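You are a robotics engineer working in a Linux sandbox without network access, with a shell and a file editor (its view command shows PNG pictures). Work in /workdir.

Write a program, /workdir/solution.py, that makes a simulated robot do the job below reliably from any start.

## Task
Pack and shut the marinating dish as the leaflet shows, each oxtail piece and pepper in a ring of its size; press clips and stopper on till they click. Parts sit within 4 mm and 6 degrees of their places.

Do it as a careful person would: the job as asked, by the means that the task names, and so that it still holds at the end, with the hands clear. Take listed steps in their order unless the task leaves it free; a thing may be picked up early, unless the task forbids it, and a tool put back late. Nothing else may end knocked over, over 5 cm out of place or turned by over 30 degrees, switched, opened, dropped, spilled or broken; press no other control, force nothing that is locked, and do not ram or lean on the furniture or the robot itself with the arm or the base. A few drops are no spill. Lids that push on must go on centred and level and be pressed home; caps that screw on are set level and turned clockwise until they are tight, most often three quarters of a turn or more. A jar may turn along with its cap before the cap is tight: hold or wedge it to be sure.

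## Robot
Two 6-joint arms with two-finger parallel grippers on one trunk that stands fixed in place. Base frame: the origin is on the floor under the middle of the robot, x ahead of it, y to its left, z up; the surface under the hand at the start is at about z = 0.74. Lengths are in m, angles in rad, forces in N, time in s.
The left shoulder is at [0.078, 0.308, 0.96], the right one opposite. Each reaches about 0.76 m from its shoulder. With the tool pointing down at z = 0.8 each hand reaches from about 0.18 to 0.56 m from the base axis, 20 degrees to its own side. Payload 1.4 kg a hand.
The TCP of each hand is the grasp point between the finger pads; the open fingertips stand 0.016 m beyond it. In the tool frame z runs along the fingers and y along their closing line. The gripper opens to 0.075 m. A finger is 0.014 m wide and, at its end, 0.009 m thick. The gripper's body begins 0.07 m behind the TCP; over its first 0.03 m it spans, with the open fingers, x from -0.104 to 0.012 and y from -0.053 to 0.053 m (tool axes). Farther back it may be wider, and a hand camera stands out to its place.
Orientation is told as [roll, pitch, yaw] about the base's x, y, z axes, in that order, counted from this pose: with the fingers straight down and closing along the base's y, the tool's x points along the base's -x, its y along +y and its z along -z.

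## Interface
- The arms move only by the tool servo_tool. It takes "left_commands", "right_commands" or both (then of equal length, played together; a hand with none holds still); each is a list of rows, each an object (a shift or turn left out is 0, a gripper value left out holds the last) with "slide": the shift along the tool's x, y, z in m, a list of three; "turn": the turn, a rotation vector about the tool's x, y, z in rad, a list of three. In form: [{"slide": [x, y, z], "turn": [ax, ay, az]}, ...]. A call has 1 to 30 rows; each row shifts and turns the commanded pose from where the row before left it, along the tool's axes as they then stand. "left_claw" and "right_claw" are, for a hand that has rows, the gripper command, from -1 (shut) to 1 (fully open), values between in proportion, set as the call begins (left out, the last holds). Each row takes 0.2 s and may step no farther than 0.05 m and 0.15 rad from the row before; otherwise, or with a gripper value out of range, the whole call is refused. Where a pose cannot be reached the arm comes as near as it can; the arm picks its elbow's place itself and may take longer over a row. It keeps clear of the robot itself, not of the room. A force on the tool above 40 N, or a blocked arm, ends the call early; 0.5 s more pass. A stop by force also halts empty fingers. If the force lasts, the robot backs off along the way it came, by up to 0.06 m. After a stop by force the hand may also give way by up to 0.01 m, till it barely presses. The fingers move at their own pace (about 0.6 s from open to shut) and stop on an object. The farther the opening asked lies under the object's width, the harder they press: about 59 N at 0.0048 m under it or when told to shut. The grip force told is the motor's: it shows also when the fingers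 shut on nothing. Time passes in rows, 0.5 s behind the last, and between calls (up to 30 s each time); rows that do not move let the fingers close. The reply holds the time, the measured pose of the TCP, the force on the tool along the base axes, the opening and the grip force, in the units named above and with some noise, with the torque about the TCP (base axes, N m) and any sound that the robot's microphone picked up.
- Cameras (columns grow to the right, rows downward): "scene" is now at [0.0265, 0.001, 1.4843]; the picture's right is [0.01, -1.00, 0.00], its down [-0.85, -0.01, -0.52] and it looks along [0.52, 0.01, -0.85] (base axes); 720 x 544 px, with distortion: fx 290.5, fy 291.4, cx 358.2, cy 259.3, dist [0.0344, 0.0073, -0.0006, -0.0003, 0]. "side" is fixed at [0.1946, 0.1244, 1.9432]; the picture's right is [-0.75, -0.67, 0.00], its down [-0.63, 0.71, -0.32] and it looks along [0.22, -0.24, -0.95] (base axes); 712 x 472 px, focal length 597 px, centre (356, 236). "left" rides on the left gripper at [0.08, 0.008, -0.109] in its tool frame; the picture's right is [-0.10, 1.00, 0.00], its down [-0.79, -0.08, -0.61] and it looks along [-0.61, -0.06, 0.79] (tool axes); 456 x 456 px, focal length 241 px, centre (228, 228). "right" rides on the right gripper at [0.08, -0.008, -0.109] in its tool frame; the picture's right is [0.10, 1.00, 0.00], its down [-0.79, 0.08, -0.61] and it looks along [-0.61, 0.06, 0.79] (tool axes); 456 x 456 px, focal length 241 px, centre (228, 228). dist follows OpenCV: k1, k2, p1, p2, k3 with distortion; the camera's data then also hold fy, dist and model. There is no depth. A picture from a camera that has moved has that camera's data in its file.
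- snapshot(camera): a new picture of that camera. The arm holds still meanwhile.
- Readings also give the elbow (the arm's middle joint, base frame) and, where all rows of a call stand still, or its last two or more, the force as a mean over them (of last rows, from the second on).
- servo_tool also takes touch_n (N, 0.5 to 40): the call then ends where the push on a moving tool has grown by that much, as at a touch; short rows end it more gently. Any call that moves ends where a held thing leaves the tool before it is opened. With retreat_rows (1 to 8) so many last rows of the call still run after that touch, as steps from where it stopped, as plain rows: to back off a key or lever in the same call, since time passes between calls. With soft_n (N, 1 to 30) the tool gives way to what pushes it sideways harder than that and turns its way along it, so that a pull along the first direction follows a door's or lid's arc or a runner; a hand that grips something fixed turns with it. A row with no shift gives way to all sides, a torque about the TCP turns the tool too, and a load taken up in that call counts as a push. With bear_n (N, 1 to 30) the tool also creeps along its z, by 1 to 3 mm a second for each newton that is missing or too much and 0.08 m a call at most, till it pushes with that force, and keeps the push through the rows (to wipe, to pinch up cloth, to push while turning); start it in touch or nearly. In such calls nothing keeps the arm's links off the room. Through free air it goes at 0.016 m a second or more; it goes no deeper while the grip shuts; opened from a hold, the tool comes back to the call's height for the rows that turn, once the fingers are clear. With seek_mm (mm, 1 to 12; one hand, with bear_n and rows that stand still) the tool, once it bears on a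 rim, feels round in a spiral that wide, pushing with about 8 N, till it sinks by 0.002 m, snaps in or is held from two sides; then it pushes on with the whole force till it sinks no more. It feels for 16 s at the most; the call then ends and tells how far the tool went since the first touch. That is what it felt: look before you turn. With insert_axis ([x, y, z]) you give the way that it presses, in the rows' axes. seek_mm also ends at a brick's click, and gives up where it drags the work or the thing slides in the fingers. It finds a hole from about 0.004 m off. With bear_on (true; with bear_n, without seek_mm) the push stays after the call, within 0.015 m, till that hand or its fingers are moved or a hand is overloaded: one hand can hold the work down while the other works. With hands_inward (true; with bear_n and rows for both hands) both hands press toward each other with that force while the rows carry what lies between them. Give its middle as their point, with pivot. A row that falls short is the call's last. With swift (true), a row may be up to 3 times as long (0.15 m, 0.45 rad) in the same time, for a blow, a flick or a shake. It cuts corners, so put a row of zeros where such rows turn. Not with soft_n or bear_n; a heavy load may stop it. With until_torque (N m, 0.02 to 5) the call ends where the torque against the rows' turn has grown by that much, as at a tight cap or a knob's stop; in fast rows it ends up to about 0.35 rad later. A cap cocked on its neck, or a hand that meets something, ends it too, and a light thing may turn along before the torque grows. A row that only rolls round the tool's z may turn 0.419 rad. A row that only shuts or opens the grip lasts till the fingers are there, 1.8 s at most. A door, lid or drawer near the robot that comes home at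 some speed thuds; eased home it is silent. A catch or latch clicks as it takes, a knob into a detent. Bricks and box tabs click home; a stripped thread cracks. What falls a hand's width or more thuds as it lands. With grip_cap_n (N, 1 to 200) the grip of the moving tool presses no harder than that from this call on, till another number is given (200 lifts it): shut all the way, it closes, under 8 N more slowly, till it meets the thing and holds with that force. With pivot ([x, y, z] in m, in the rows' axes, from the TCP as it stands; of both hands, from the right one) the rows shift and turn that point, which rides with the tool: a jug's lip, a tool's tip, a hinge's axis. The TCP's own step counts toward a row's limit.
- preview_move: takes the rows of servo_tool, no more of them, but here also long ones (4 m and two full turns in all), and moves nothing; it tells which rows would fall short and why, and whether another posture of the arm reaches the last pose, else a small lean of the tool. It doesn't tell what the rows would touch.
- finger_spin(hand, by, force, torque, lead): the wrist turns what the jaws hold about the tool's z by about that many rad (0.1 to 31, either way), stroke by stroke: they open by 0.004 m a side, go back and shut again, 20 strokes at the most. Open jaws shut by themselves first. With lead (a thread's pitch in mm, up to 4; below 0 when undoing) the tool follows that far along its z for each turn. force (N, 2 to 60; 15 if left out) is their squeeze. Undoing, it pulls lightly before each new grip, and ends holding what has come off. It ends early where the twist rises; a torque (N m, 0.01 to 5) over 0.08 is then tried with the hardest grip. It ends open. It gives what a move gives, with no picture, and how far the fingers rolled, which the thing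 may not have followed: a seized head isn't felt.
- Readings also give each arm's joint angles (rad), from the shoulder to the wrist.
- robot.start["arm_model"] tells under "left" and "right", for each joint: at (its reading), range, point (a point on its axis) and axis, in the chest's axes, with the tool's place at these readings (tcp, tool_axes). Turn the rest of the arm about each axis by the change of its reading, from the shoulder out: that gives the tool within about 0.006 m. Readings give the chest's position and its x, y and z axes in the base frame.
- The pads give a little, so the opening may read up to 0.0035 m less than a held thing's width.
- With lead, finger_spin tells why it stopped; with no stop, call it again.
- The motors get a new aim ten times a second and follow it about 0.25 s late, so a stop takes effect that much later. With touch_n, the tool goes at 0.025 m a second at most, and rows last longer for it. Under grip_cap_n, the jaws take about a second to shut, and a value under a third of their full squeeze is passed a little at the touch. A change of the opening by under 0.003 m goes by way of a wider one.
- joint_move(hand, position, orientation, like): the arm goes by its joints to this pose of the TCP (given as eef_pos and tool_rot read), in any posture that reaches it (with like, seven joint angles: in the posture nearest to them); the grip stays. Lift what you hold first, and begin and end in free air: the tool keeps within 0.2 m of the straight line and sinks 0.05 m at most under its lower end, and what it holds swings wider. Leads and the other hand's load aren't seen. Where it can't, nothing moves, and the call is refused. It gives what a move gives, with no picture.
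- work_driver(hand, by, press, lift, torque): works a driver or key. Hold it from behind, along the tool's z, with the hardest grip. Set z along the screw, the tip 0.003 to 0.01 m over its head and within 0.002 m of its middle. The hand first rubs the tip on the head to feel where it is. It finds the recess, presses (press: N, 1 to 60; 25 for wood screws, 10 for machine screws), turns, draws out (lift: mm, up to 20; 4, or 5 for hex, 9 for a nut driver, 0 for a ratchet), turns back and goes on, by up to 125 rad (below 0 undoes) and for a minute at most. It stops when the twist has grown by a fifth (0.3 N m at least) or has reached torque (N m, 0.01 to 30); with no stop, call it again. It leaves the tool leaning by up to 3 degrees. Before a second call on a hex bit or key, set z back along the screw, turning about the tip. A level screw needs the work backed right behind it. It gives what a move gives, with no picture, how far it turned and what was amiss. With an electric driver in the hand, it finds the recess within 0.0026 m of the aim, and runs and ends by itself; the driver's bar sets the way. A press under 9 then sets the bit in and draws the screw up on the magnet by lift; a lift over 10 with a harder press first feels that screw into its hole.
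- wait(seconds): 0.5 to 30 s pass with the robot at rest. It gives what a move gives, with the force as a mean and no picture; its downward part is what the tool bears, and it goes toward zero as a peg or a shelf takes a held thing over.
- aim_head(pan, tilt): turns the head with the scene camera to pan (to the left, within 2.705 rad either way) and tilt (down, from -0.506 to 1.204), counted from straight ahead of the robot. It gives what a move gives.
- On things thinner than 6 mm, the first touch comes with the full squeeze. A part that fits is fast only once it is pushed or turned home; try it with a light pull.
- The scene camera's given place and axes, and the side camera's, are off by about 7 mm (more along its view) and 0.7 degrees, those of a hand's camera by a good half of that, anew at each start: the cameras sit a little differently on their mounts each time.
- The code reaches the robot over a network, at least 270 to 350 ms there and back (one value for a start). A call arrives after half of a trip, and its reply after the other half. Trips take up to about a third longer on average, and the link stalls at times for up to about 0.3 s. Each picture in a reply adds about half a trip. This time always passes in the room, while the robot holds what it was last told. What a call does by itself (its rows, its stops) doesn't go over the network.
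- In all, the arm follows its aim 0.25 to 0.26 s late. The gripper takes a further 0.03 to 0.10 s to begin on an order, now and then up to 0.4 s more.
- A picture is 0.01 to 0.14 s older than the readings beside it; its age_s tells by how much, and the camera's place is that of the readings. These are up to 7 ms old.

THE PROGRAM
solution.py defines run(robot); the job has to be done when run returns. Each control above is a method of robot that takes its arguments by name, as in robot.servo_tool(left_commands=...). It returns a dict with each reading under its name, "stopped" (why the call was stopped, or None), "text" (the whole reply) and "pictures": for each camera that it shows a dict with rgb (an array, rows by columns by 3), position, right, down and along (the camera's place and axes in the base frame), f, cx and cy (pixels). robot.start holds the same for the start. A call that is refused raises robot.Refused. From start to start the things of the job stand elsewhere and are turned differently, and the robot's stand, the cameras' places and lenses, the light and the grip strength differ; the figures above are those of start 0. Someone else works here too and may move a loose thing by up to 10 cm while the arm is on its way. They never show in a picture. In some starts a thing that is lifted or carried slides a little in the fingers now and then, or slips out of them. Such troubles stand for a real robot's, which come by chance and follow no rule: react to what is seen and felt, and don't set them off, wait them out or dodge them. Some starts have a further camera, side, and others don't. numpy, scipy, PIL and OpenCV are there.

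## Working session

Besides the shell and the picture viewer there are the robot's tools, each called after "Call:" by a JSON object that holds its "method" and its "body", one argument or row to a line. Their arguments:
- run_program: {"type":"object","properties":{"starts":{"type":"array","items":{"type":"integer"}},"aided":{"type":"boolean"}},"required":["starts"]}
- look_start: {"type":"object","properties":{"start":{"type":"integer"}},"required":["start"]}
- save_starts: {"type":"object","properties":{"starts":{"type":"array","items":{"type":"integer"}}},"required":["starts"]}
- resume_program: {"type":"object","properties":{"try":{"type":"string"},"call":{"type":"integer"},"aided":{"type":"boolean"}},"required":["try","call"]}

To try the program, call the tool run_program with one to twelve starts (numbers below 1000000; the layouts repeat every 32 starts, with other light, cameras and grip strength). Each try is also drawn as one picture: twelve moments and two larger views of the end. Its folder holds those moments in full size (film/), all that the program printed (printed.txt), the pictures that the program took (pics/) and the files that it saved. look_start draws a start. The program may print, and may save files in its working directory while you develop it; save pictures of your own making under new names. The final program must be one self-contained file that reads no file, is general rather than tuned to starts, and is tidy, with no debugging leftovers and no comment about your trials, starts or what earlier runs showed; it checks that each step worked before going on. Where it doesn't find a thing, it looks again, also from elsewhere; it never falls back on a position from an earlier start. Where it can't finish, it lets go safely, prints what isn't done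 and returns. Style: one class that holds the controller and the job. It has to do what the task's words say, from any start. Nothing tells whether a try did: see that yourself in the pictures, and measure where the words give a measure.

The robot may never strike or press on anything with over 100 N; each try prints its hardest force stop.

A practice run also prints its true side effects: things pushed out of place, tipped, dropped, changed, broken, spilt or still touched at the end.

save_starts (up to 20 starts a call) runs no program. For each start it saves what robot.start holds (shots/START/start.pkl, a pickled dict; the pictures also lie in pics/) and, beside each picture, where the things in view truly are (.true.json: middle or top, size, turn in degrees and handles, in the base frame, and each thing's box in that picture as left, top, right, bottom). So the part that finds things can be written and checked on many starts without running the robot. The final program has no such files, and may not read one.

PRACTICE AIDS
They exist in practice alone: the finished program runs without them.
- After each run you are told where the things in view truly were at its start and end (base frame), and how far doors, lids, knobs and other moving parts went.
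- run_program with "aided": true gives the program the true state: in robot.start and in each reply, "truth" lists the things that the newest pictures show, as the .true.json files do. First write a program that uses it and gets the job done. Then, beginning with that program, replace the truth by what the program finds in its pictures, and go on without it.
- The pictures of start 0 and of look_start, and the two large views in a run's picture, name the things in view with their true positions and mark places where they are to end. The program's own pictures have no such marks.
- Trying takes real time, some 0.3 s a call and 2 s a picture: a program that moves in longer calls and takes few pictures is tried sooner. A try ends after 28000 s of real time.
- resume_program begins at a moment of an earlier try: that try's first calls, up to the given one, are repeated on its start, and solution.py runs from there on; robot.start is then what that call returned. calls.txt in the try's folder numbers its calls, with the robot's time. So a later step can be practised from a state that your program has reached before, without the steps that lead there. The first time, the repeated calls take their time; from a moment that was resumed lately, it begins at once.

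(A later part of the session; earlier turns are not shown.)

```bash
cd /workdir/dev; cat src/d_survey.py
```

```text
    # ------------------------------------------------------------ knowing where things are

    def all(self, *kinds):
        return [thing for thing in self.things if thing.kind in kinds]

    def loose(self, *kinds):
        return [thing for thing in self.all(*kinds) if not thing.seat]

    def one(self, kind):
        if not self.all(kind):
            raise Setback("the " + kind.name + " is not to be seen")
        return self.all(kind)[0]

    def stand(self, thing, pose):
        """Note a thing's new pose; what is seated on it goes along."""
        for other in self.things:
            if other.seat and other.seat.host is thing:
                self.stand(other, pose @ np.linalg.solve(thing.pose, other.pose))
        thing.pose = upright(*pose[:3, 3], heading(pose))

    def update(self, thing, pose):
        """Note a thing's new place on its level; what it is seated on goes along too."""
        pose = upright(*pose[:2, 3], thing.pose[2, 3], heading(pose))
        if thing.seat:
            self.update(thing.seat.host, pose @ np.linalg.solve(thing.pose, thing.seat.host.pose))
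        else:
            self.stand(thing, pose)

    def grounds(self, kind):
        """What a thing of this kind may stand on, highest first: (pose, half length, half width)."""
        out = [(lid.pose @ shift(z=LID_TOP * MM), 0.125, 0.082) for lid in self.all(LID) if kind not in (LID, RACK, TRAY)]
        for dish in self.all(DISH):
            if kind in (LID, RACK):
                out.append((dish.pose @ shift(z=(RIM - 4) * MM), 0.125, 0.082))
            elif kind is not TRAY:
                out.append((dish.pose @ shift(z=(FLOOR + PLATE) * MM), 0.121, 0.078))
        return out + [(tray.pose @ shift(z=0.004), 0.115, 0.072) for tray in self.all(TRAY) if kind is not TRAY]

    def spot(self, view, kinds):
        """The things of these kinds that the picture shows, best first; those that are known stay as they are."""
        kind, height = kinds[-1], kinds[-1].patch[1] * MM
        dish = self.all(DISH)
        found = []
        for unlike, size, pose in patches(kind, view, TABLE):
            if kinds == OXTAIL:
                unlike = min(unlike, max(0.3, unlike - 0.35))
            pixel = view.pixels(pose[:3, 3] + (0, 0, height))
            if unlike > 0.6 or not -0.8 < pose[1, 3] < 0.58:
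                continue
            same = [thing for thing in self.all(*kinds)
                    if np.linalg.norm((view.on_level(pixel, thing.pose[2, 3] + height) - thing.pose[:3, 3])[:2]) < 0.024]
            for ground, half_x, half_y in self.grounds(kind):
                point = view.on_level(pixel, ground[2, 3] + height) - (0, 0, height)
                if (np.abs(apply(np.linalg.inv(ground), point)[:2]) < (half_x, half_y)).all():
                    pose = upright(*point, heading(pose))
                    if kind is RACK and self.in_dish(pose) and abs(math.sin(heading(pose) - heading(ground))) < 0.15:
                        pose = dish[0].pose @ shift(z=FLOOR * MM)
                    break
            far = max(0.0, apart(pose, dish[0].pose) - 0.45) if dish else 0.0
            found.append((0.0, same[0]) if same else (unlike + 3 * far, Thing(kind, pose, size)))
        return [thing for _, thing in sorted(found, key=lambda entry: entry[0]) if not thing.seat]

    def restock(self, view, kinds, everywhere=True):
        """Bring the list of loose things of these kinds up to date; the head's picture shows nearly all of the table."""
        wanted = sum(COUNT[kind] for kind in kinds) - len(self.all(*kinds)) + len(self.loose(*kinds))
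        if wanted:
            old, seen = self.loose(*kinds), self.spot(view, kinds)
            kept = list(dict.fromkeys(seen + old if everywhere else old + seen))[:wanted]
            self.things = [thing for thing in self.things if thing not in old] + kept
            for thing in kept:
                if thing not in old and thing.kind in (LID, TRAY):
                    turns = np.arange(0, 180, 3) if thing.kind is LID else np.arange(-9, 10, 3)
                    guess = search(thing.kind, view, thing.pose, 0.009, turns * DEG, 0.003)
                    thing.pose = fit(thing.kind, view, guess, [0.01, 0.01, 1e-4, 1e-4, 1e-4, 0.1], (3, 2)).pose
            self.rank_oxtail()

    def rank_oxtail(self):
        """Of the pieces whose size no hand has seen from close by, the smallest are taken for the small ones."""
        small = COUNT[SMALL] - sum(not thing.size for thing in self.all(SMALL))
        for rank, thing in enumerate(sorted((t for t in self.all(*OXTAIL) if t.size), key=lambda t: t.size)):
            thing.kind = SMALL if rank < small else LARGE

    def find_dish(self, view):
        clear = view.hidden.copy()
        for thing in self.loose(LID, TRAY):
            if thing.pose[2, 3] < TABLE + 0.03:
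                view.hide(apply(thing.pose, thing.hull()))
        known = self.all(DISH)
        if known:
            guess = search(DISH, view, known[0].pose, 0.16, np.arange(-40, 41, 5) * DEG, 0.008)
        else:
            guess = search(DISH, view, upright(0.42, -0.1, TABLE), 0.32, np.arange(0, 180, 7.5) * DEG, 0.012)
        guess = search(DISH, view, guess, 0.012, np.arange(-6, 7, 2) * DEG, 0.002)
        sight = fit(DISH, view, guess, [0.01, 0.01, 1e-4, 1e-4, 1e-4, 0.1], (3, 2))
        view.hidden = clear
        if sight.support < 0.5:
            return
        if not known:
            self.things.append(Thing(DISH, sight.pose))
        elif apart(sight.pose, known[0].pose) > 0.014 or abs(wrap(heading(sight.pose) - heading(known[0].pose))) > 4 * DEG:
            self.update(known[0], sight.pose)

    def hide_leaflets(self, view):
        for block in self.leaflets:
            face = apply(block.pose, [(-0.05, y, z) for y in (-0.215, 0.215) for z in (-0.15, 0.15)])
            if view.local(face)[:, 2].min() > 0.02:
                view.hide(face)

    def survey(self):
        """Park both arms and see with the head's camera where everything is."""
        for hand in SIDE:
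            self.park(hand)
        picture = self.call("snapshot", camera="scene")["pictures"]["scene"]
        view = View(picture, camera_of(picture))
        self.leaflets = self.leaflets or [Block(shift(*foot) @ turn(1, 31 * DEG) @ shift(0.05, 0, 0.15), np.array([0.05, 0.21, 0.15]))
                                          for foot in leaflet_feet(view)]
        self.hide_leaflets(view)
        first = not self.all(DISH)
        if not first:
            self.find_dish(view)
        for kind in (TRAY, RACK, LID):
            self.restock(view, (kind,))
        if first:
            self.find_dish(view)
        for kinds in ((PEPPER,), OXTAIL, (CLIP,), (STOPPER,)):
            self.restock(view, kinds)
        if self.things:
            span = np.vstack([apply(thing.pose, thing.hull()) for thing in self.things])[:, 1]
            self.flanks = [Block(shift(0.6, y, TABLE), np.array([0.42, 0.3, 0.11]))
                           for y in (max(span.max(), 0.3) + 0.42, min(span.min(), -0.5) - 0.42)]
        return view

    def scan(self, kinds):
        """Go over the table with the hands' cameras till all things of these kinds are found."""
        def missing():
            return len(self.all(*kinds)) < sum(COUNT[kind] for kind in kinds)

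        if missing():
            self.survey()
        for x, y in ((x, y) for x in (0.19, 0.4, 0.6) for y in (-0.28, -0.08, -0.48, 0.12, 0.32)):
            hand = "right" if y < 0 else "left"
            if missing() and self.arms[hand].calibrated:
                self.park(OTHER[hand])
                try:
                    view = self.go_and_look(hand, box(x / MM, y / MM, 60, 110, TABLE / MM, TABLE / MM))
                except Setback:
                    continue
                self.hide_leaflets(view)
                self.restock(view, kinds, everywhere=False)

    def in_dish(self, pose):
        return any((np.abs(between(dish.pose, pose)[:2]) < (0.125, 0.082)).all() for dish in self.all(DISH))

    def covered(self):
        return any(self.in_dish(lid.pose) or any(arm.holds is lid for arm in self.arms.values()) for lid in self.all(LID))

    def seen_by_food(self, thing):
        return thing.kind is DISH and self.covered() and any(food.seat for food in self.all(*FOOD))

    def guise(self, thing, alone=False):
        """How the thing looks now: behind glass the rack is known by its rings, and parts that are joined are seen as one."""
        parts = [(thing, thing.kind.layers)]
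        for rack in self.all(RACK):
            if rack.seat and thing.kind in (RACK, DISH) and not alone:
                parts = [(rack, [RING_WALLS]), (self.one(DISH), DISH.layers)]
            elif thing is rack and self.in_dish(rack.pose) and rack.pose[2, 3] < TABLE + 0.04:
                parts = [(rack, [RING_WALLS])]
        if self.seen_by_food(thing):
            parts = [(thing, DISH.layers)] + [(food, [(colour, 0.2 * least, solids) for colour, least, solids in food.kind.layers])
                                              for food in self.all(*FOOD) if food.seat]
        if thing.kind is LID and thing.seat:
            parts += [(part, part.kind.layers) for part in self.all(DISH) + self.all(CLIP) if part.seat or part.kind is DISH]
        layers, holes = {}, None
        for part, shown in parts:
            place = np.linalg.solve(thing.pose, part.pose)
            for colour, least, solids in shown:
                layers.setdefault((colour, least if colour != "glass" else 0.05), []).extend(apply(place, s) for s in solids)
            holes = holes if part.kind.holes is None else apply(place, part.kind.holes)
        return replace(thing.kind, layers=[(*key, solids) for key, solids in layers.items()], holes=holes)

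    def unobstructed(self, view, thing):
        """The picture without the pixels where other things are in front of this one."""
        view = copy.copy(view)
        view.hidden = view.hidden.copy()
        for arm in self.arms.values():
            if arm.holds not in (None, thing) and arm.holds.kind is not LID:
                view.hide(apply(view.tool @ arm.in_hand, arm.holds.hull()))
        for food in self.all(*FOOD) if thing.kind in (RACK, DISH) and not self.seen_by_food(thing) else ():
            if food.seat:
                view.hide(apply(food.pose, food.hull()))
        return view

    def locate(self, view, thing, span=0.024, free=False):
        """The thing's pose in a hand's picture, or None if it is not within about that span of where it should be."""
        kind, looks, view = thing.kind, self.guise(thing), self.unobstructed(view, thing)
        if kind in FLAT:
            spread = [0.01, 0.01, 0.012, 0.1, 0.1, 0.1] if free else [0.01, 0.01, 0.002, 0.01, 0.01, span * 4]
        else:
            spread = [0.01, 0.01, 0.001, 0.005, 0.005, 0.3 if kind.swing else 1e-4]
        yaws = np.linspace(-1, 1, 7 if kind.swing else 1) * kind.swing * (min(span / 0.024, 1) if kind in FLAT else 1)
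        guesses = [search(looks, view, thing.pose, span, YAWS if kind in OXTAIL else yaws, min(0.003, span / 3))]
        if kind in OXTAIL:
            guesses = [search(looks, view, guesses[0] @ turn(2, yaw), 0.008, yaws[1::2], 0.002) for yaw in YAWS[::2]]
        reaches = (3, 2, 2) if span < 0.005 else (6, 5, 3, 2, 2) if kind in FLAT else (5, 3, 2)
        sights = [fit(looks, view, guess, spread, reaches) for guess in guesses]
        sight = max(sights, key=lambda s: s.contrast + 0.02 * (not thing.size) * math.cos(heading(s.pose) - heading(thing.pose)))
        if kind in (RACK, DISH) and self.one(RACK).seat and not self.covered():     # the rack has some play in the dish
            looks, level = self.guise(thing, alone=True), upright(*sight.pose[:2, 3], thing.pose[2, 3], heading(sight.pose))
            start = search(looks, view, level, 0.006, np.arange(-1, 2) * DEG, 0.0015)
            alone = fit(looks, view, level, [0.01, 0.01, 0.0015, 0.005, 0.005, 0.05], (4, 3, 2, 2), start)
            sight = alone if alone.is_clear(kind, spread) else sight
        return sight.pose if sight.is_clear(kind, spread) else None

    def look_closely(self, view, thing, span=0.024):
        """Bring a loose thing's pose up to date from a hand's picture, and tell the size of oxtail by its curry."""
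        for _, size, pose in patches(LARGE, view, thing.pose[2, 3]) if thing.size and thing.kind in OXTAIL else ():
            whole = view.shows(view.pixels(apply(pose, lathe((size / 2 / MM + 5, 32))))).all()
            if thing.size and whole and size > 0.025 and apart(pose, thing.pose) < 0.028:
                thing.kind, thing.pose, thing.size = LARGE if size > 0.041 else SMALL, pose, 0.0
                self.rank_oxtail()
        pose = self.locate(view, thing, span)
        if pose is not None:
            self.update(thing, pose)
        return pose
```

```bash
cd /workdir/dev; cat src/c_robot.py
```

```text
# ---------------------------------------------------------------- the controller and the job

@dataclass(eq=False)
class Thing:
    kind: Kind
    pose: np.ndarray
    size: float = 0.0               # of its patch, as long as a hand's camera has not told its kind
    seat: "Site" = None             # where it is in the dish, once it is there
    tries: int = 0                  # how often it was put there

    def blocks(self):
        return [Block(self.pose @ shift(x * MM, y * MM, (low + high) / 2 * MM),
                      np.array([half_x, half_y, (high - low) / 2]) * MM, corner * MM)
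                for x, y, half_x, half_y, low, high, corner in self.kind.bulk]

    def hull(self):
        """Points round its bulk, in its own frame."""
        solids = [box(*bulk[:6]) if bulk[6] == 0 else lathe((bulk[2], bulk[4]), (bulk[2], bulk[5]), stretch=bulk[3] / bulk[2])[::2]
                  for bulk in self.kind.bulk]
        if self.kind in (RACK, LID):
            solids += [np.linspace(solids[0][a], solids[0][b], 9) for a, b in ((0, 2), (2, 6), (6, 4), (4, 0))]
        return np.vstack(solids)


@dataclass(eq=False)
class Site:
    """A place to put a thing: on a host that it moves with, or on the table."""
    host: Thing
    offset: np.ndarray
    depth: float = 0.0              # how far the thing sinks in, from where it could first touch
    final: bool = False

    def pose(self):
        return self.host.pose @ self.offset if self.host else self.offset


@dataclass
class Carry:
    cost: float
    thing: Thing = None
    site: Site = None
    hand: str = None
    grip: Grip = None
    facing: float = 0.0             # the hand's turn on the thing
    tilt: float = 0.0               # its lean, fingers forward
    spin: float = 0.0               # the thing's turn on the site
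    slide: np.ndarray = None        # where the dish is first dragged to, by this thing

    def grasp(self, shut=False):
        return self.grip.tool(self.facing, self.tilt, shut)


@dataclass
class Arm:
    aim: np.ndarray = None          # the commanded pose
    read: np.ndarray = None         # the pose that the motors have
    offsets: list = field(default_factory=list)     # of the told pose against the told place of the camera
    swing: float = 0.0              # the last reading of the first joint
    slack: float = 0.0              # where in its play that joint lies, from -1 to 1
    errors: np.ndarray = field(default_factory=lambda: USUAL_ERRORS.copy())
    calibrated: bool = False
    parked: bool = False
    holds: Thing = None             # its pose stays the one that it was taken from
    in_hand: np.ndarray = None      # the held thing in the tool's frame
    as_taken: np.ndarray = None     # the same, before it could slide
    held_gap: float = 0.0


# An arm's errors: six joint offsets, a step of its base, a step of its camera, and the play of its first joint.
USUAL_ERRORS = np.r_[0, 0, 0, 0.02, np.zeros(14), 0.002]
ERROR_SPREAD = np.r_[0.012, 0.015, 0.015, 0.05, 0.04, 0.05, [0.012] * 3, 0.012, 0.015, 0.001, [0.006] * 3, [0.007] * 3, 0.001]
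OPEN_TIPS = np.array([[6.8, -39, 13.5], [6.8, 39, 13.5]]) * MM
YAWS = np.arange(24) * 15 * DEG
TILTS = np.array([-30, -22, -15, -8, 0, 8, 16, 23, 30, 36, 42, 48, 54]) * DEG
SPINS = turn(2, YAWS)
EASY = 6.0          # a carry that costs more is weighed against two easier ones
PATIENCE = 14       # moves without progress before the job is given up
SLIDES = [(r * math.cos(a), r * math.sin(a), yaw * DEG) for r in (0.025, 0.042) for a in YAWS[::2] for yaw in (0, -10, 10)]
NUDGES = np.array([(0, 0), (0, 0), (1, 2), (-1, -2), (-1.5, 3.5), (1.5, -3.5)]) * MM     # tried in turn round a seat
TRUNK_ROOM = np.array([(-100, -10, 8, 25), (-90, 0, 3, 50)]) * MM    # its outline is known to about a centimetre
HOVER = 0.045
CLEAR = 0.001       # a thing is let go this far over its ground: in touch, it would be pushed aside
STICTION = 0.0015   # by how much the first joint trails its command
TREMOR = np.array([0.006, 0.016, -0.014, 0.015, 0.012, 0.008])      # of the six joints, at its start
FADING = np.r_[np.linspace(1, 0.2, 10) * (-1) ** np.arange(10), 0]


class Setback(Exception):
    """A move did not go as planned; the step starts over with a fresh look. Things named after the message are lost."""


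def camera_of(picture):
    pose = shift(*picture["position"])
    u, _, v = np.linalg.svd(np.c_[picture["right"], picture["down"], picture["along"]])
    pose[:3, :3] = u @ v
    return pose


def adjoint(pose):
    """Turns a small step in the axes of pose into the same step in the axes that pose is given in."""
    axes, (x, y, z) = pose[:3, :3], pose[:3, 3]
    return np.block([[axes, np.array([[0, -z, y], [z, 0, -x], [-y, x, 0]]) @ axes], [np.zeros((3, 3)), axes]])


class DishPacker:
    def __init__(self, robot):
        self.robot = robot
        self.state = dict(robot.start)
        self.arms = {hand: Arm() for hand in SIDE}
        for hand, arm in self.arms.items():
            self.take_reading(hand, robot.start["pictures"][hand])
            arm.aim = arm.read
        self.things = []
        self.leaflets = []
        self.flanks = []
        self.heard = ""                 # since the last part was led to its catch
        self.latched = 0                # how many parts have clicked and not popped off again
        self.shunned = []               # (hand, pose) where a move went wrong
        self.stirred = False            # whether a hand has been in the dish since its food was last looked over
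        self.centrings = 0              # how often the packed rack was shifted
        self.slid = np.eye(4)           # the dish's pose, counted from where it stood

    # ------------------------------------------------------------ where the hands truly are

    def call(self, name, **arguments):
        reply = getattr(self.robot, name)(**arguments)
        self.state.update(reply)
        heard = str(reply.get("heard", ""))
        self.heard, self.latched = self.heard + heard, self.latched + heard.count("snap") - heard.count("pop")
        for hand in SIDE:
            self.take_reading(hand, reply.get("pictures", {}).get(hand))
        return reply

    def take_reading(self, hand, picture):
        """Note the pose that the motors have; the told pose is off by a steady amount, the camera's place is not."""
        arm, (roll, pitch, yaw) = self.arms[hand], self.state[hand + "_tool_rot"]
        place, axes = shift(*self.state[hand + "_eef_pos"]), turn(2, yaw) @ turn(1, pitch) @ turn(0, roll) @ DOWN
        if picture:
            arm.read = camera_of(picture) @ np.linalg.inv(MOUNT[hand])
            arm.offsets.append(between(place, arm.read @ axes.T))
        else:
            arm.read = place @ step(np.median(arm.offsets, 0)) @ axes
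        swing = inverse(hand, arm.read)[0]
        if abs(swing - arm.swing) > 0.0004:
            arm.slack, arm.swing = np.clip(arm.slack - (swing - arm.swing) / USUAL_ERRORS[18], -1, 1), swing

    def reading(self, hand):
        return self.arms[hand].read

    def gap(self, hand):
        return self.state[hand + "_finger_gap"]

    @staticmethod
    def base(hand, errors):
        return shift(*SHOULDER[hand]) @ step(errors[6:12]) @ shift(*-SHOULDER[hand])

    def true_tool(self, hand, q, slack, errors):
        return self.base(hand, errors) @ forward(hand, q + errors[:6] + np.eye(6)[0] * slack * errors[18])

    def tool(self, hand):
        arm = self.arms[hand]
        return self.true_tool(hand, inverse(hand, self.reading(hand)), arm.slack, arm.errors)

    def joints(self, hand, poses):
        """The joint readings at which the tool truly has these poses."""
        arm = self.arms[hand]
        q = inverse(hand, np.linalg.inv(self.base(hand, arm.errors)) @ poses)
        return q - arm.errors[:6] - np.eye(6)[0] * arm.slack * arm.errors[18]

    def strain(self, hand, poses, spare=1.0):
        """A cost that grows toward the joints' limits and is infinite where the poses are out of reach."""
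        q = self.joints(hand, poses)
        room = np.minimum(q - LOWEST, HIGHEST - q).min(-1) - 0.07 * spare
        bend = q[..., 2] + min(self.arms[hand].errors[2], 0) - CRANK
        stretch = np.exp(-np.maximum(bend - 0.35, 0) / 0.2) + 50 * np.maximum(0.35 - bend, 0)
        return np.where((room < 0) | (bend < 0.05 + 0.2 * spare), np.inf, np.exp(-np.abs(room) / 0.1) + stretch)

    def shunning(self, hand, poses):
        """How many moves have gone wrong in poses like these."""
        count = np.zeros(poses.shape[:-2])
        for failed in (pose for who, pose in self.shunned if who == hand):
            near = np.linalg.norm(poses[..., :2, 3] - failed[:2, 3], axis=-1) < 0.04
            count += near * np.exp(((poses[..., :3, :3] * failed[:3, :3]).sum((-1, -2)) - 3) / 0.1)
        return count

    def room(self, hand, poses, gap, without=(), load=None, enough=0.05):
        """How far the gripper at these poses, with the points of its load, keeps from everything else."""
        own = GRIPPER + GRIPPER_OPENS * gap
        points = spread_over(poses, own if load is None else np.vstack([own, load]))
        blocks = self.leaflets + self.flanks + [b for thing in self.things if thing not in without for b in thing.blocks()]
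        least = clearance(points, blocks, enough)
        near = poses[:, 0, 3] < 0.36
        if near.any():
            x, y, z = np.moveaxis(spread_over(forward(hand, self.joints(hand, poses[near]).T), own), -1, 0)
            post = np.hypot(x - SHOULDER[hand][0], y - SHOULDER[hand][1]) - 0.072
            trunk = np.minimum(post, np.maximum.reduce([x - 0.16, z - 0.855, np.abs(y) - 0.44])).min(1)
            least[near] = np.minimum(least[near], np.interp(trunk, *TRUNK_ROOM))
        return least

    # ------------------------------------------------------------ moving

    def drive(self, hand, aims, rest=1, gap=None, **options):
        """Command these poses, one a row, then rest; False if the move was cut short."""
        arm = self.arms[hand]
        twists = [between(a, b) for a, b in zip([arm.aim] + aims, aims)]
        rows = [{"slide": t[:3].tolist(), "turn": t[3:].tolist()} for t in twists] + [{}] * rest
        if gap is not None:
            options[hand + "_claw"] = float(np.clip(2 * gap / WIDEST - 1, -1, 1))
        for first in range(0, len(rows), 30):
            reply = self.call("servo_tool", **{hand + "_commands": rows[first:first + 30]}, **options)
            if reply["stopped"] or "out of reach" in reply["text"] or "would meet" in reply["text"]:
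                arm.aim = self.reading(hand)
                return False
        arm.aim = aims[-1] if aims else arm.aim
        return True

    def lag(self, hand):
        return inverse(hand, self.arms[hand].aim) - inverse(hand, self.reading(hand))

    def glide(self, hand, poses, pace=0.035, end_lag=None, **options):
        """Lead the tool through these poses, starting and ending gently; pace is the longest row."""
        arm = self.arms[hand]
        now = inverse(hand, self.reading(hand))
        path = np.vstack([now, self.joints(hand, np.array(poses))])
        lag = self.lag(hand)
        swing = path[-1, 0] - now[0]
        if abs(swing) > 0.0008 and end_lag is None:
            lag[0] = math.copysign(max(STICTION, lag[0] * np.sign(swing)), swing)
        change = 0 if end_lag is None else end_lag - lag
        marks = [forward(hand, q) for q in path]
        hops = np.array([between(a, b) for a, b in zip(marks, marks[1:])])
        rows = np.maximum(np.linalg.norm(hops[:, :3], axis=1) / pace, np.linalg.norm(hops[:, 3:], axis=1) / 0.125)
        rows = np.r_[0, np.cumsum(rows + 1e-6)]
        count = math.ceil(rows[-1] + 1.5 * min(rows[-1], 1.5) + np.abs(change).sum() / 0.05)
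        speed = np.minimum(np.minimum(np.arange(count), np.arange(count)[::-1]) * 0.35 + 0.3, 1)
        share = np.cumsum(speed) / speed.sum()
        aims = [np.array([np.interp(s * rows[-1], rows, column) for column in path.T]) + lag + change * s
                for s in share]
        arm.parked = False
        return self.drive(hand, [forward(hand, q) for q in aims], **options)

    def straight(self, hand, goal, pace=0.02, **options):
        start = self.tool(hand)
        twist = between(start, goal)
        count = int(np.linalg.norm(twist[:3]) / 0.01) + 1
        return self.glide(hand, [start @ step(twist * (k + 1) / count) for k in range(count)], pace, **options)

    def lower(self, hand, goal, heights, **options):
        """Sink slowly to these heights over the goal; each stage takes out the miss of the one before."""
        for height in heights:
            if not self.straight(hand, shift(z=height) @ goal, 0.007, **options):
                raise Setback("the " + hand + " hand met something on its way down")
        return self.height(hand, goal)

    def height(self, hand, goal):
        return self.tool(hand)[2, 3] - goal[2, 3]

    def tremble(self, hand, goal, lag):
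        """Aim at a goal close by with a tremor that dies away: it frees the joints from their friction."""
        aim = self.joints(hand, goal) + lag
        self.drive(hand, [forward(hand, aim + TREMOR * share) for share in FADING], 0)
        self.arms[hand].slack = 0.0

    def home_in(self, hand, goal, lag, close=0.0008):
        """Bring the tool to a goal close by as exactly as can be; return the lag that the joints have there."""
        lags, self.arms[hand].slack = [], 0.0
        while not lags or len(lags) < 4 and apart(self.tool(hand), goal) > close:
            self.tremble(hand, goal, np.mean(lags, 0) if lags else lag)
            lags.append(self.lag(hand))
        return np.mean(lags, 0)

    def touch_down(self, hand, goal, start=0.011):
        """Sink in small steps from that far over the goal till the held thing rests; ease off, and return that height."""
        if self.height(hand, goal) > start + 0.008:
            self.lower(hand, goal, (start + 0.002,))
        lag = self.home_in(hand, shift(z=start) @ goal, self.lag(hand), 0.0014)
        for height in np.arange(start - 0.0035, -0.014, -0.0035):
            self.tremble(hand, shift(z=height) @ goal, lag)
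            if self.height(hand, goal) > height + 0.0018:
                break
        height = self.height(hand, goal)
        self.home_in(hand, shift(z=height + CLEAR) @ goal, lag)
        return height

    def lead(self, hand, aims):
        """Move the joints' aims evenly to the first of these, and on through the others."""
        start = inverse(hand, self.arms[hand].aim)
        aims = np.vstack([np.linspace(start, aims[0], 3 + int(np.abs(aims[0] - start).sum() / 0.07))[1:-1], aims])
        self.drive(hand, [forward(hand, aim) for aim in aims], 2)

    def push(self, hand, goal, lag, force, sway=0.0):
        """Bear down on what the tool has met over the goal, while a sideways force goes once round; then let up."""
        q, forces = self.joints(hand, shift(z=self.height(hand, goal)) @ goal), [(0, 0, -force)]
        if sway:
            forces = [(sway * math.cos(a), sway * math.sin(a), -force) for a in np.arange(13) * 36 * DEG] + forces
        self.lead(hand, q + lag + np.array(forces) @ give(hand, q).T)
        self.glide(hand, [self.tool(hand)], end_lag=lag)
        return self.height(hand, goal)

    def travel(self, hand, goal, gap=None):
        """Go to the goal through free air, in an arc about the shoulder that keeps a load level."""
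        arm = self.arms[hand]

        def polar(pose):
            x, y, _ = pose[:3, 3] - SHOULDER[hand]
            yaw, pitch, roll = Rotation.from_matrix((pose @ DOWN)[:3, :3]).as_euler("ZYX")
            return np.array([math.atan2(y, x), math.hypot(x, y), pose[2, 3], wrap(yaw - math.atan2(y, x)), pitch, roll])

        def poses_through(keys):
            keys = np.vstack([np.linspace(a, b, 2 + int(np.abs((b - a) * (25, 70, 70, 9, 9, 9)).max()))[1:]
                              for a, b in zip(keys, keys[1:])])
            poses = turn(2, keys[:, 0] + keys[:, 3]) @ turn(1, keys[:, 4]) @ turn(0, keys[:, 5]) @ DOWN
            poses[:, :2, 3] = SHOULDER[hand][:2] + keys[:, 1:2] * np.c_[np.cos(keys[:, 0]), np.sin(keys[:, 0])]
            poses[:, 2, 3] = keys[:, 2]
            return poses

        def raised(key, height, radius):
            top = np.r_[key[0], np.clip(key[1], 0.3, radius), max(key[2], height), key[3:]]
            return [key, key + (top - key) * (0, 0.15, 0.6, 0, 0, 0), top]

        if np.linalg.norm(between(arm.aim, self.reading(hand))[:3]) > 0.016:      # the command was lost track of
            arm.aim = self.reading(hand)
        first, last = polar(self.tool(hand)), polar(goal)
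        load = apply(arm.in_hand, arm.holds.hull()) if arm.holds else None
        width = max(self.gap(hand), gap or 0)
        routes = [poses_through([first, last])]
        routes += [poses_through(raised(first, height, radius) + raised(last, height, radius)[::-1])
                   for radius in (0.7, 0.5, 0.44, 0.38, 0.32) for height in (0.86, 0.89, 0.93)]
        by_joints = np.linspace(*self.joints(hand, np.array([self.tool(hand), goal])), 30)[1:]
        routes.append(np.array([self.true_tool(hand, q, arm.slack, arm.errors) for q in by_joints]))
        ends = self.room(hand, np.array([self.tool(hand), goal]), width, [arm.holds], load)
        best, most, hardest = None, -np.inf, self.strain(hand, np.array([self.tool(hand), goal]), 0.0).max() + 3
        for poses in routes:
            if (self.strain(hand, poses[1:-1], 0.0) < hardest).all():
                away = [np.linalg.norm(poses[:, :3, 3] - end[:3, 3], axis=1) for end in (self.tool(hand), goal)]
                wanted = np.minimum(np.minimum(ends[0] + 0.15 * away[0], ends[1] + 0.15 * away[1]) - 0.003, 0.024)
                spare = (self.room(hand, poses, width, [arm.holds], load) - wanted).min()
                if spare > most:
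                    best, most = poses, spare
                if spare > 0:
                    break
        if best is None or most < -0.012:
            self.shunned.append((hand, goal))
            raise Setback("no free way for the " + hand + " hand")
        if not self.glide(hand, best, 0.03 if arm.holds else 0.042, end_lag=0, gap=gap):
            raise Setback("the " + hand + " hand was stopped on its way")

    def park(self, hand):
        if not self.arms[hand].parked:
            self.travel(hand, upright(*SHOULDER[hand], -SIDE[hand] * 95 * DEG) @ shift(0.3) @ DOWN)
            self.arms[hand].parked = True

    # ------------------------------------------------------------ looking with a hand

    def look(self, hand):
        arm = self.arms[hand]
        picture = self.call("snapshot", camera=hand)["pictures"][hand]
        view = View(picture, None)
        view.joints, view.slack, view.tool = inverse(hand, arm.read), arm.slack, self.tool(hand)
        view.camera = view.tool @ MOUNT[hand] @ step(arm.errors[12:18])
        for side in (1, -1):
            finger = apply(view.tool, (FINGER + (0, self.gap(hand) / 2, 0)) * (1, side, 1))
            view.hide(finger[:8])
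            view.hide(finger[4:])
        view.hidden[285:] = 1
        return view

    def viewpoints(self, hand, points, margin=0.03):
        """Tool poses from which the camera sees these points, and a cost for each."""
        arm = self.arms[hand]
        middle = points.mean(0)
        mount = MOUNT[hand] @ step(arm.errors[12:18])
        x, y, _ = middle - SHOULDER[hand]
        yaw, tilt, roll, distance = (a.ravel() for a in np.meshgrid(
            np.arange(-105, 106, 15) * DEG, np.arange(-25, 36, 12) * DEG, np.array([-18, 0, 18]) * DEG,
            [0.17, 0.21, 0.25, 0.30, 0.36]))
        poses = turn(2, math.atan2(y, x) + yaw) @ turn(1, -tilt) @ turn(0, roll) @ DOWN
        ray = mount[:3, :3] @ (0, -0.44, 0.9)
        poses[:, :3, 3] = middle - (poses[:, :3, :3] @ (mount[:3, 3] + ray * distance[:, None])[..., None])[..., 0]
        cameras = poses @ mount
        local = (points - cameras[:, None, :3, 3]) @ cameras[:, :3, :3]
        right, down = local[..., 0] / local[..., 2], local[..., 1] / local[..., 2]
        in_view = ((np.abs(right) < 0.88) & (down > -0.88) & (down < -0.17) & (local[..., 2] > 0)).mean(1)
        slant = np.arccos(np.clip((cameras[:, 2, 3] - middle[2]) / distance, -1, 1))
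        steep = 20 * DEG if np.ptp(points, axis=0).max() < 0.1 else 40 * DEG
        cost = 4 * (1 - in_view) + (slant / steep) ** 2 + distance / 0.12 + self.strain(hand, poses)
        keep = np.argsort(cost)[:min(500, np.isfinite(cost).sum())]
        if len(keep):
            load = apply(arm.in_hand, arm.holds.hull()) if arm.holds else None
            keep = keep[self.room(hand, poses[keep], WIDEST, [arm.holds], load) > margin]
        if not len(keep):
            raise Setback("no place to look from")
        return poses[keep], cost[keep]

    def go_and_look(self, hand, points, unlike=(), margin=0.03, near=None):
        """Take a picture of these points, from a posture unlike those of the given views and near the given pose."""
        poses, cost = self.viewpoints(hand, points, margin)
        q = self.joints(hand, poses)
        cost = cost + (0.3 if near is None else 1.0) * np.abs(q - self.joints(hand, self.tool(hand) if near is None else near)).max(1)
        for view in unlike:
            cost = cost + 4 * np.exp(-np.linalg.norm((q - view.joints) * (2, 1, 1, 1.5, 2, 1), axis=1) ** 2 / 1.2)
        cost = cost + 3 * self.shunning(hand, poses)
        self.travel(hand, poses[cost.argmin()], None if self.arms[hand].holds else WIDEST)
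        return self.look(hand)

    # ------------------------------------------------------------ learning an arm's errors

    def learn(self, hand, landmark, sights, tips):
        """Solve for the arm's errors from its sights of the landmark and of the fingertips."""
        arm = self.arms[hand]

        def misses(x):
            mount = MOUNT[hand] @ step(x[12:18])
            out = [(x[:19] - USUAL_ERRORS) / ERROR_SPREAD, x[19:] / (0.002, 0.002, 0.0005, 0.001, 0.001, 0.01)]
            for q, slack, seen, whiten in sights:
                out.append(whiten @ between(self.true_tool(hand, q, slack, x) @ mount @ seen, landmark @ step(x[19:])))
            if tips is not None:
                local = apply(np.linalg.inv(mount), OPEN_TIPS)
                out.append((local[:, :2] / local[:, 2:] - tips).ravel() / 0.003)
            return np.concatenate(out)

        x = least_squares(misses, np.r_[arm.errors, np.zeros(6)], x_scale=0.01, loss="soft_l1", f_scale=2.5,
                          ftol=1e-4, max_nfev=12).x
        arm.errors = x[:19]
        return landmark @ step(x[19:])

    def rack_from_head(self):
        view, rack = self.survey(), self.one(RACK)
        guess = search(RACK, view, rack.pose, 0.03, np.arange(-6, 7, 2) * DEG, 0.002)
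        return fit(RACK, view, guess, [0.01, 0.01, 1e-4, 1e-4, 1e-4, 0.1], (3, 2, 2)).pose

    def calibrate(self, hand):
        """Look at the rack in several postures and at the fingertips, to learn where hand and camera truly are."""
        arm, before, rack = self.arms[hand], self.rack_from_head(), self.one(RACK)
        landmark, looks = rack.pose if rack.seat else before, self.guise(rack, alone=True)
        arm.errors, pose = USUAL_ERRORS.copy(), landmark
        views, sights, tips = [], [], None
        while len(sights) < 6:
            if len(views) - len(sights) >= 4:
                raise Setback("the " + hand + " camera cannot make out the rack")
            view = self.go_and_look(hand, apply(pose, box(0, 0, 105, 65, PLATE, PLATE)), views, 0.03 if len(sights) > 1 else 0.045)
            views.append(view)
            guess = search(self.guise(rack), view, pose, 0.05, np.arange(-12, 13, 3) * DEG, 0.005)
            spread = [0.02, 0.02, 0.02, 0.07, 0.07, 0.1]
            guess = fit(self.guise(rack), view, guess, spread, (12, 10, 8, 5, 3)).pose
            sight = fit(looks, view, guess, spread, (5, 3, 2, 2))
            if sight.support < (0.45 if sight.holes >= 8 else 0.8):
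                continue
            seen = np.linalg.solve(view.camera, sight.pose)
            wobble = adjoint(np.linalg.inv(seen)) * np.repeat([0.4 * MM, 0.12 * DEG], 3)
            spread = np.linalg.inv(sight.weight + np.eye(6)) + wobble @ wobble.T
            sights.append((view.joints, view.slack, seen, np.linalg.cholesky(np.linalg.inv(spread)).T))
            if len(sights) >= 5 and (pixels := fingertips([v.rgb for v in views])) is not None:
                tips = (pixels - view.centre) / view.focal
            pose = self.learn(hand, landmark, sights, tips)
        moved = between(before, self.rack_from_head())
        if np.linalg.norm(moved[:2]) > 0.004 or abs(moved[5]) > 2 * DEG:
            arm.errors = USUAL_ERRORS.copy()
            raise Setback("the rack was moved while the " + hand + " hand looked at it")
        arm.calibrated = True
```

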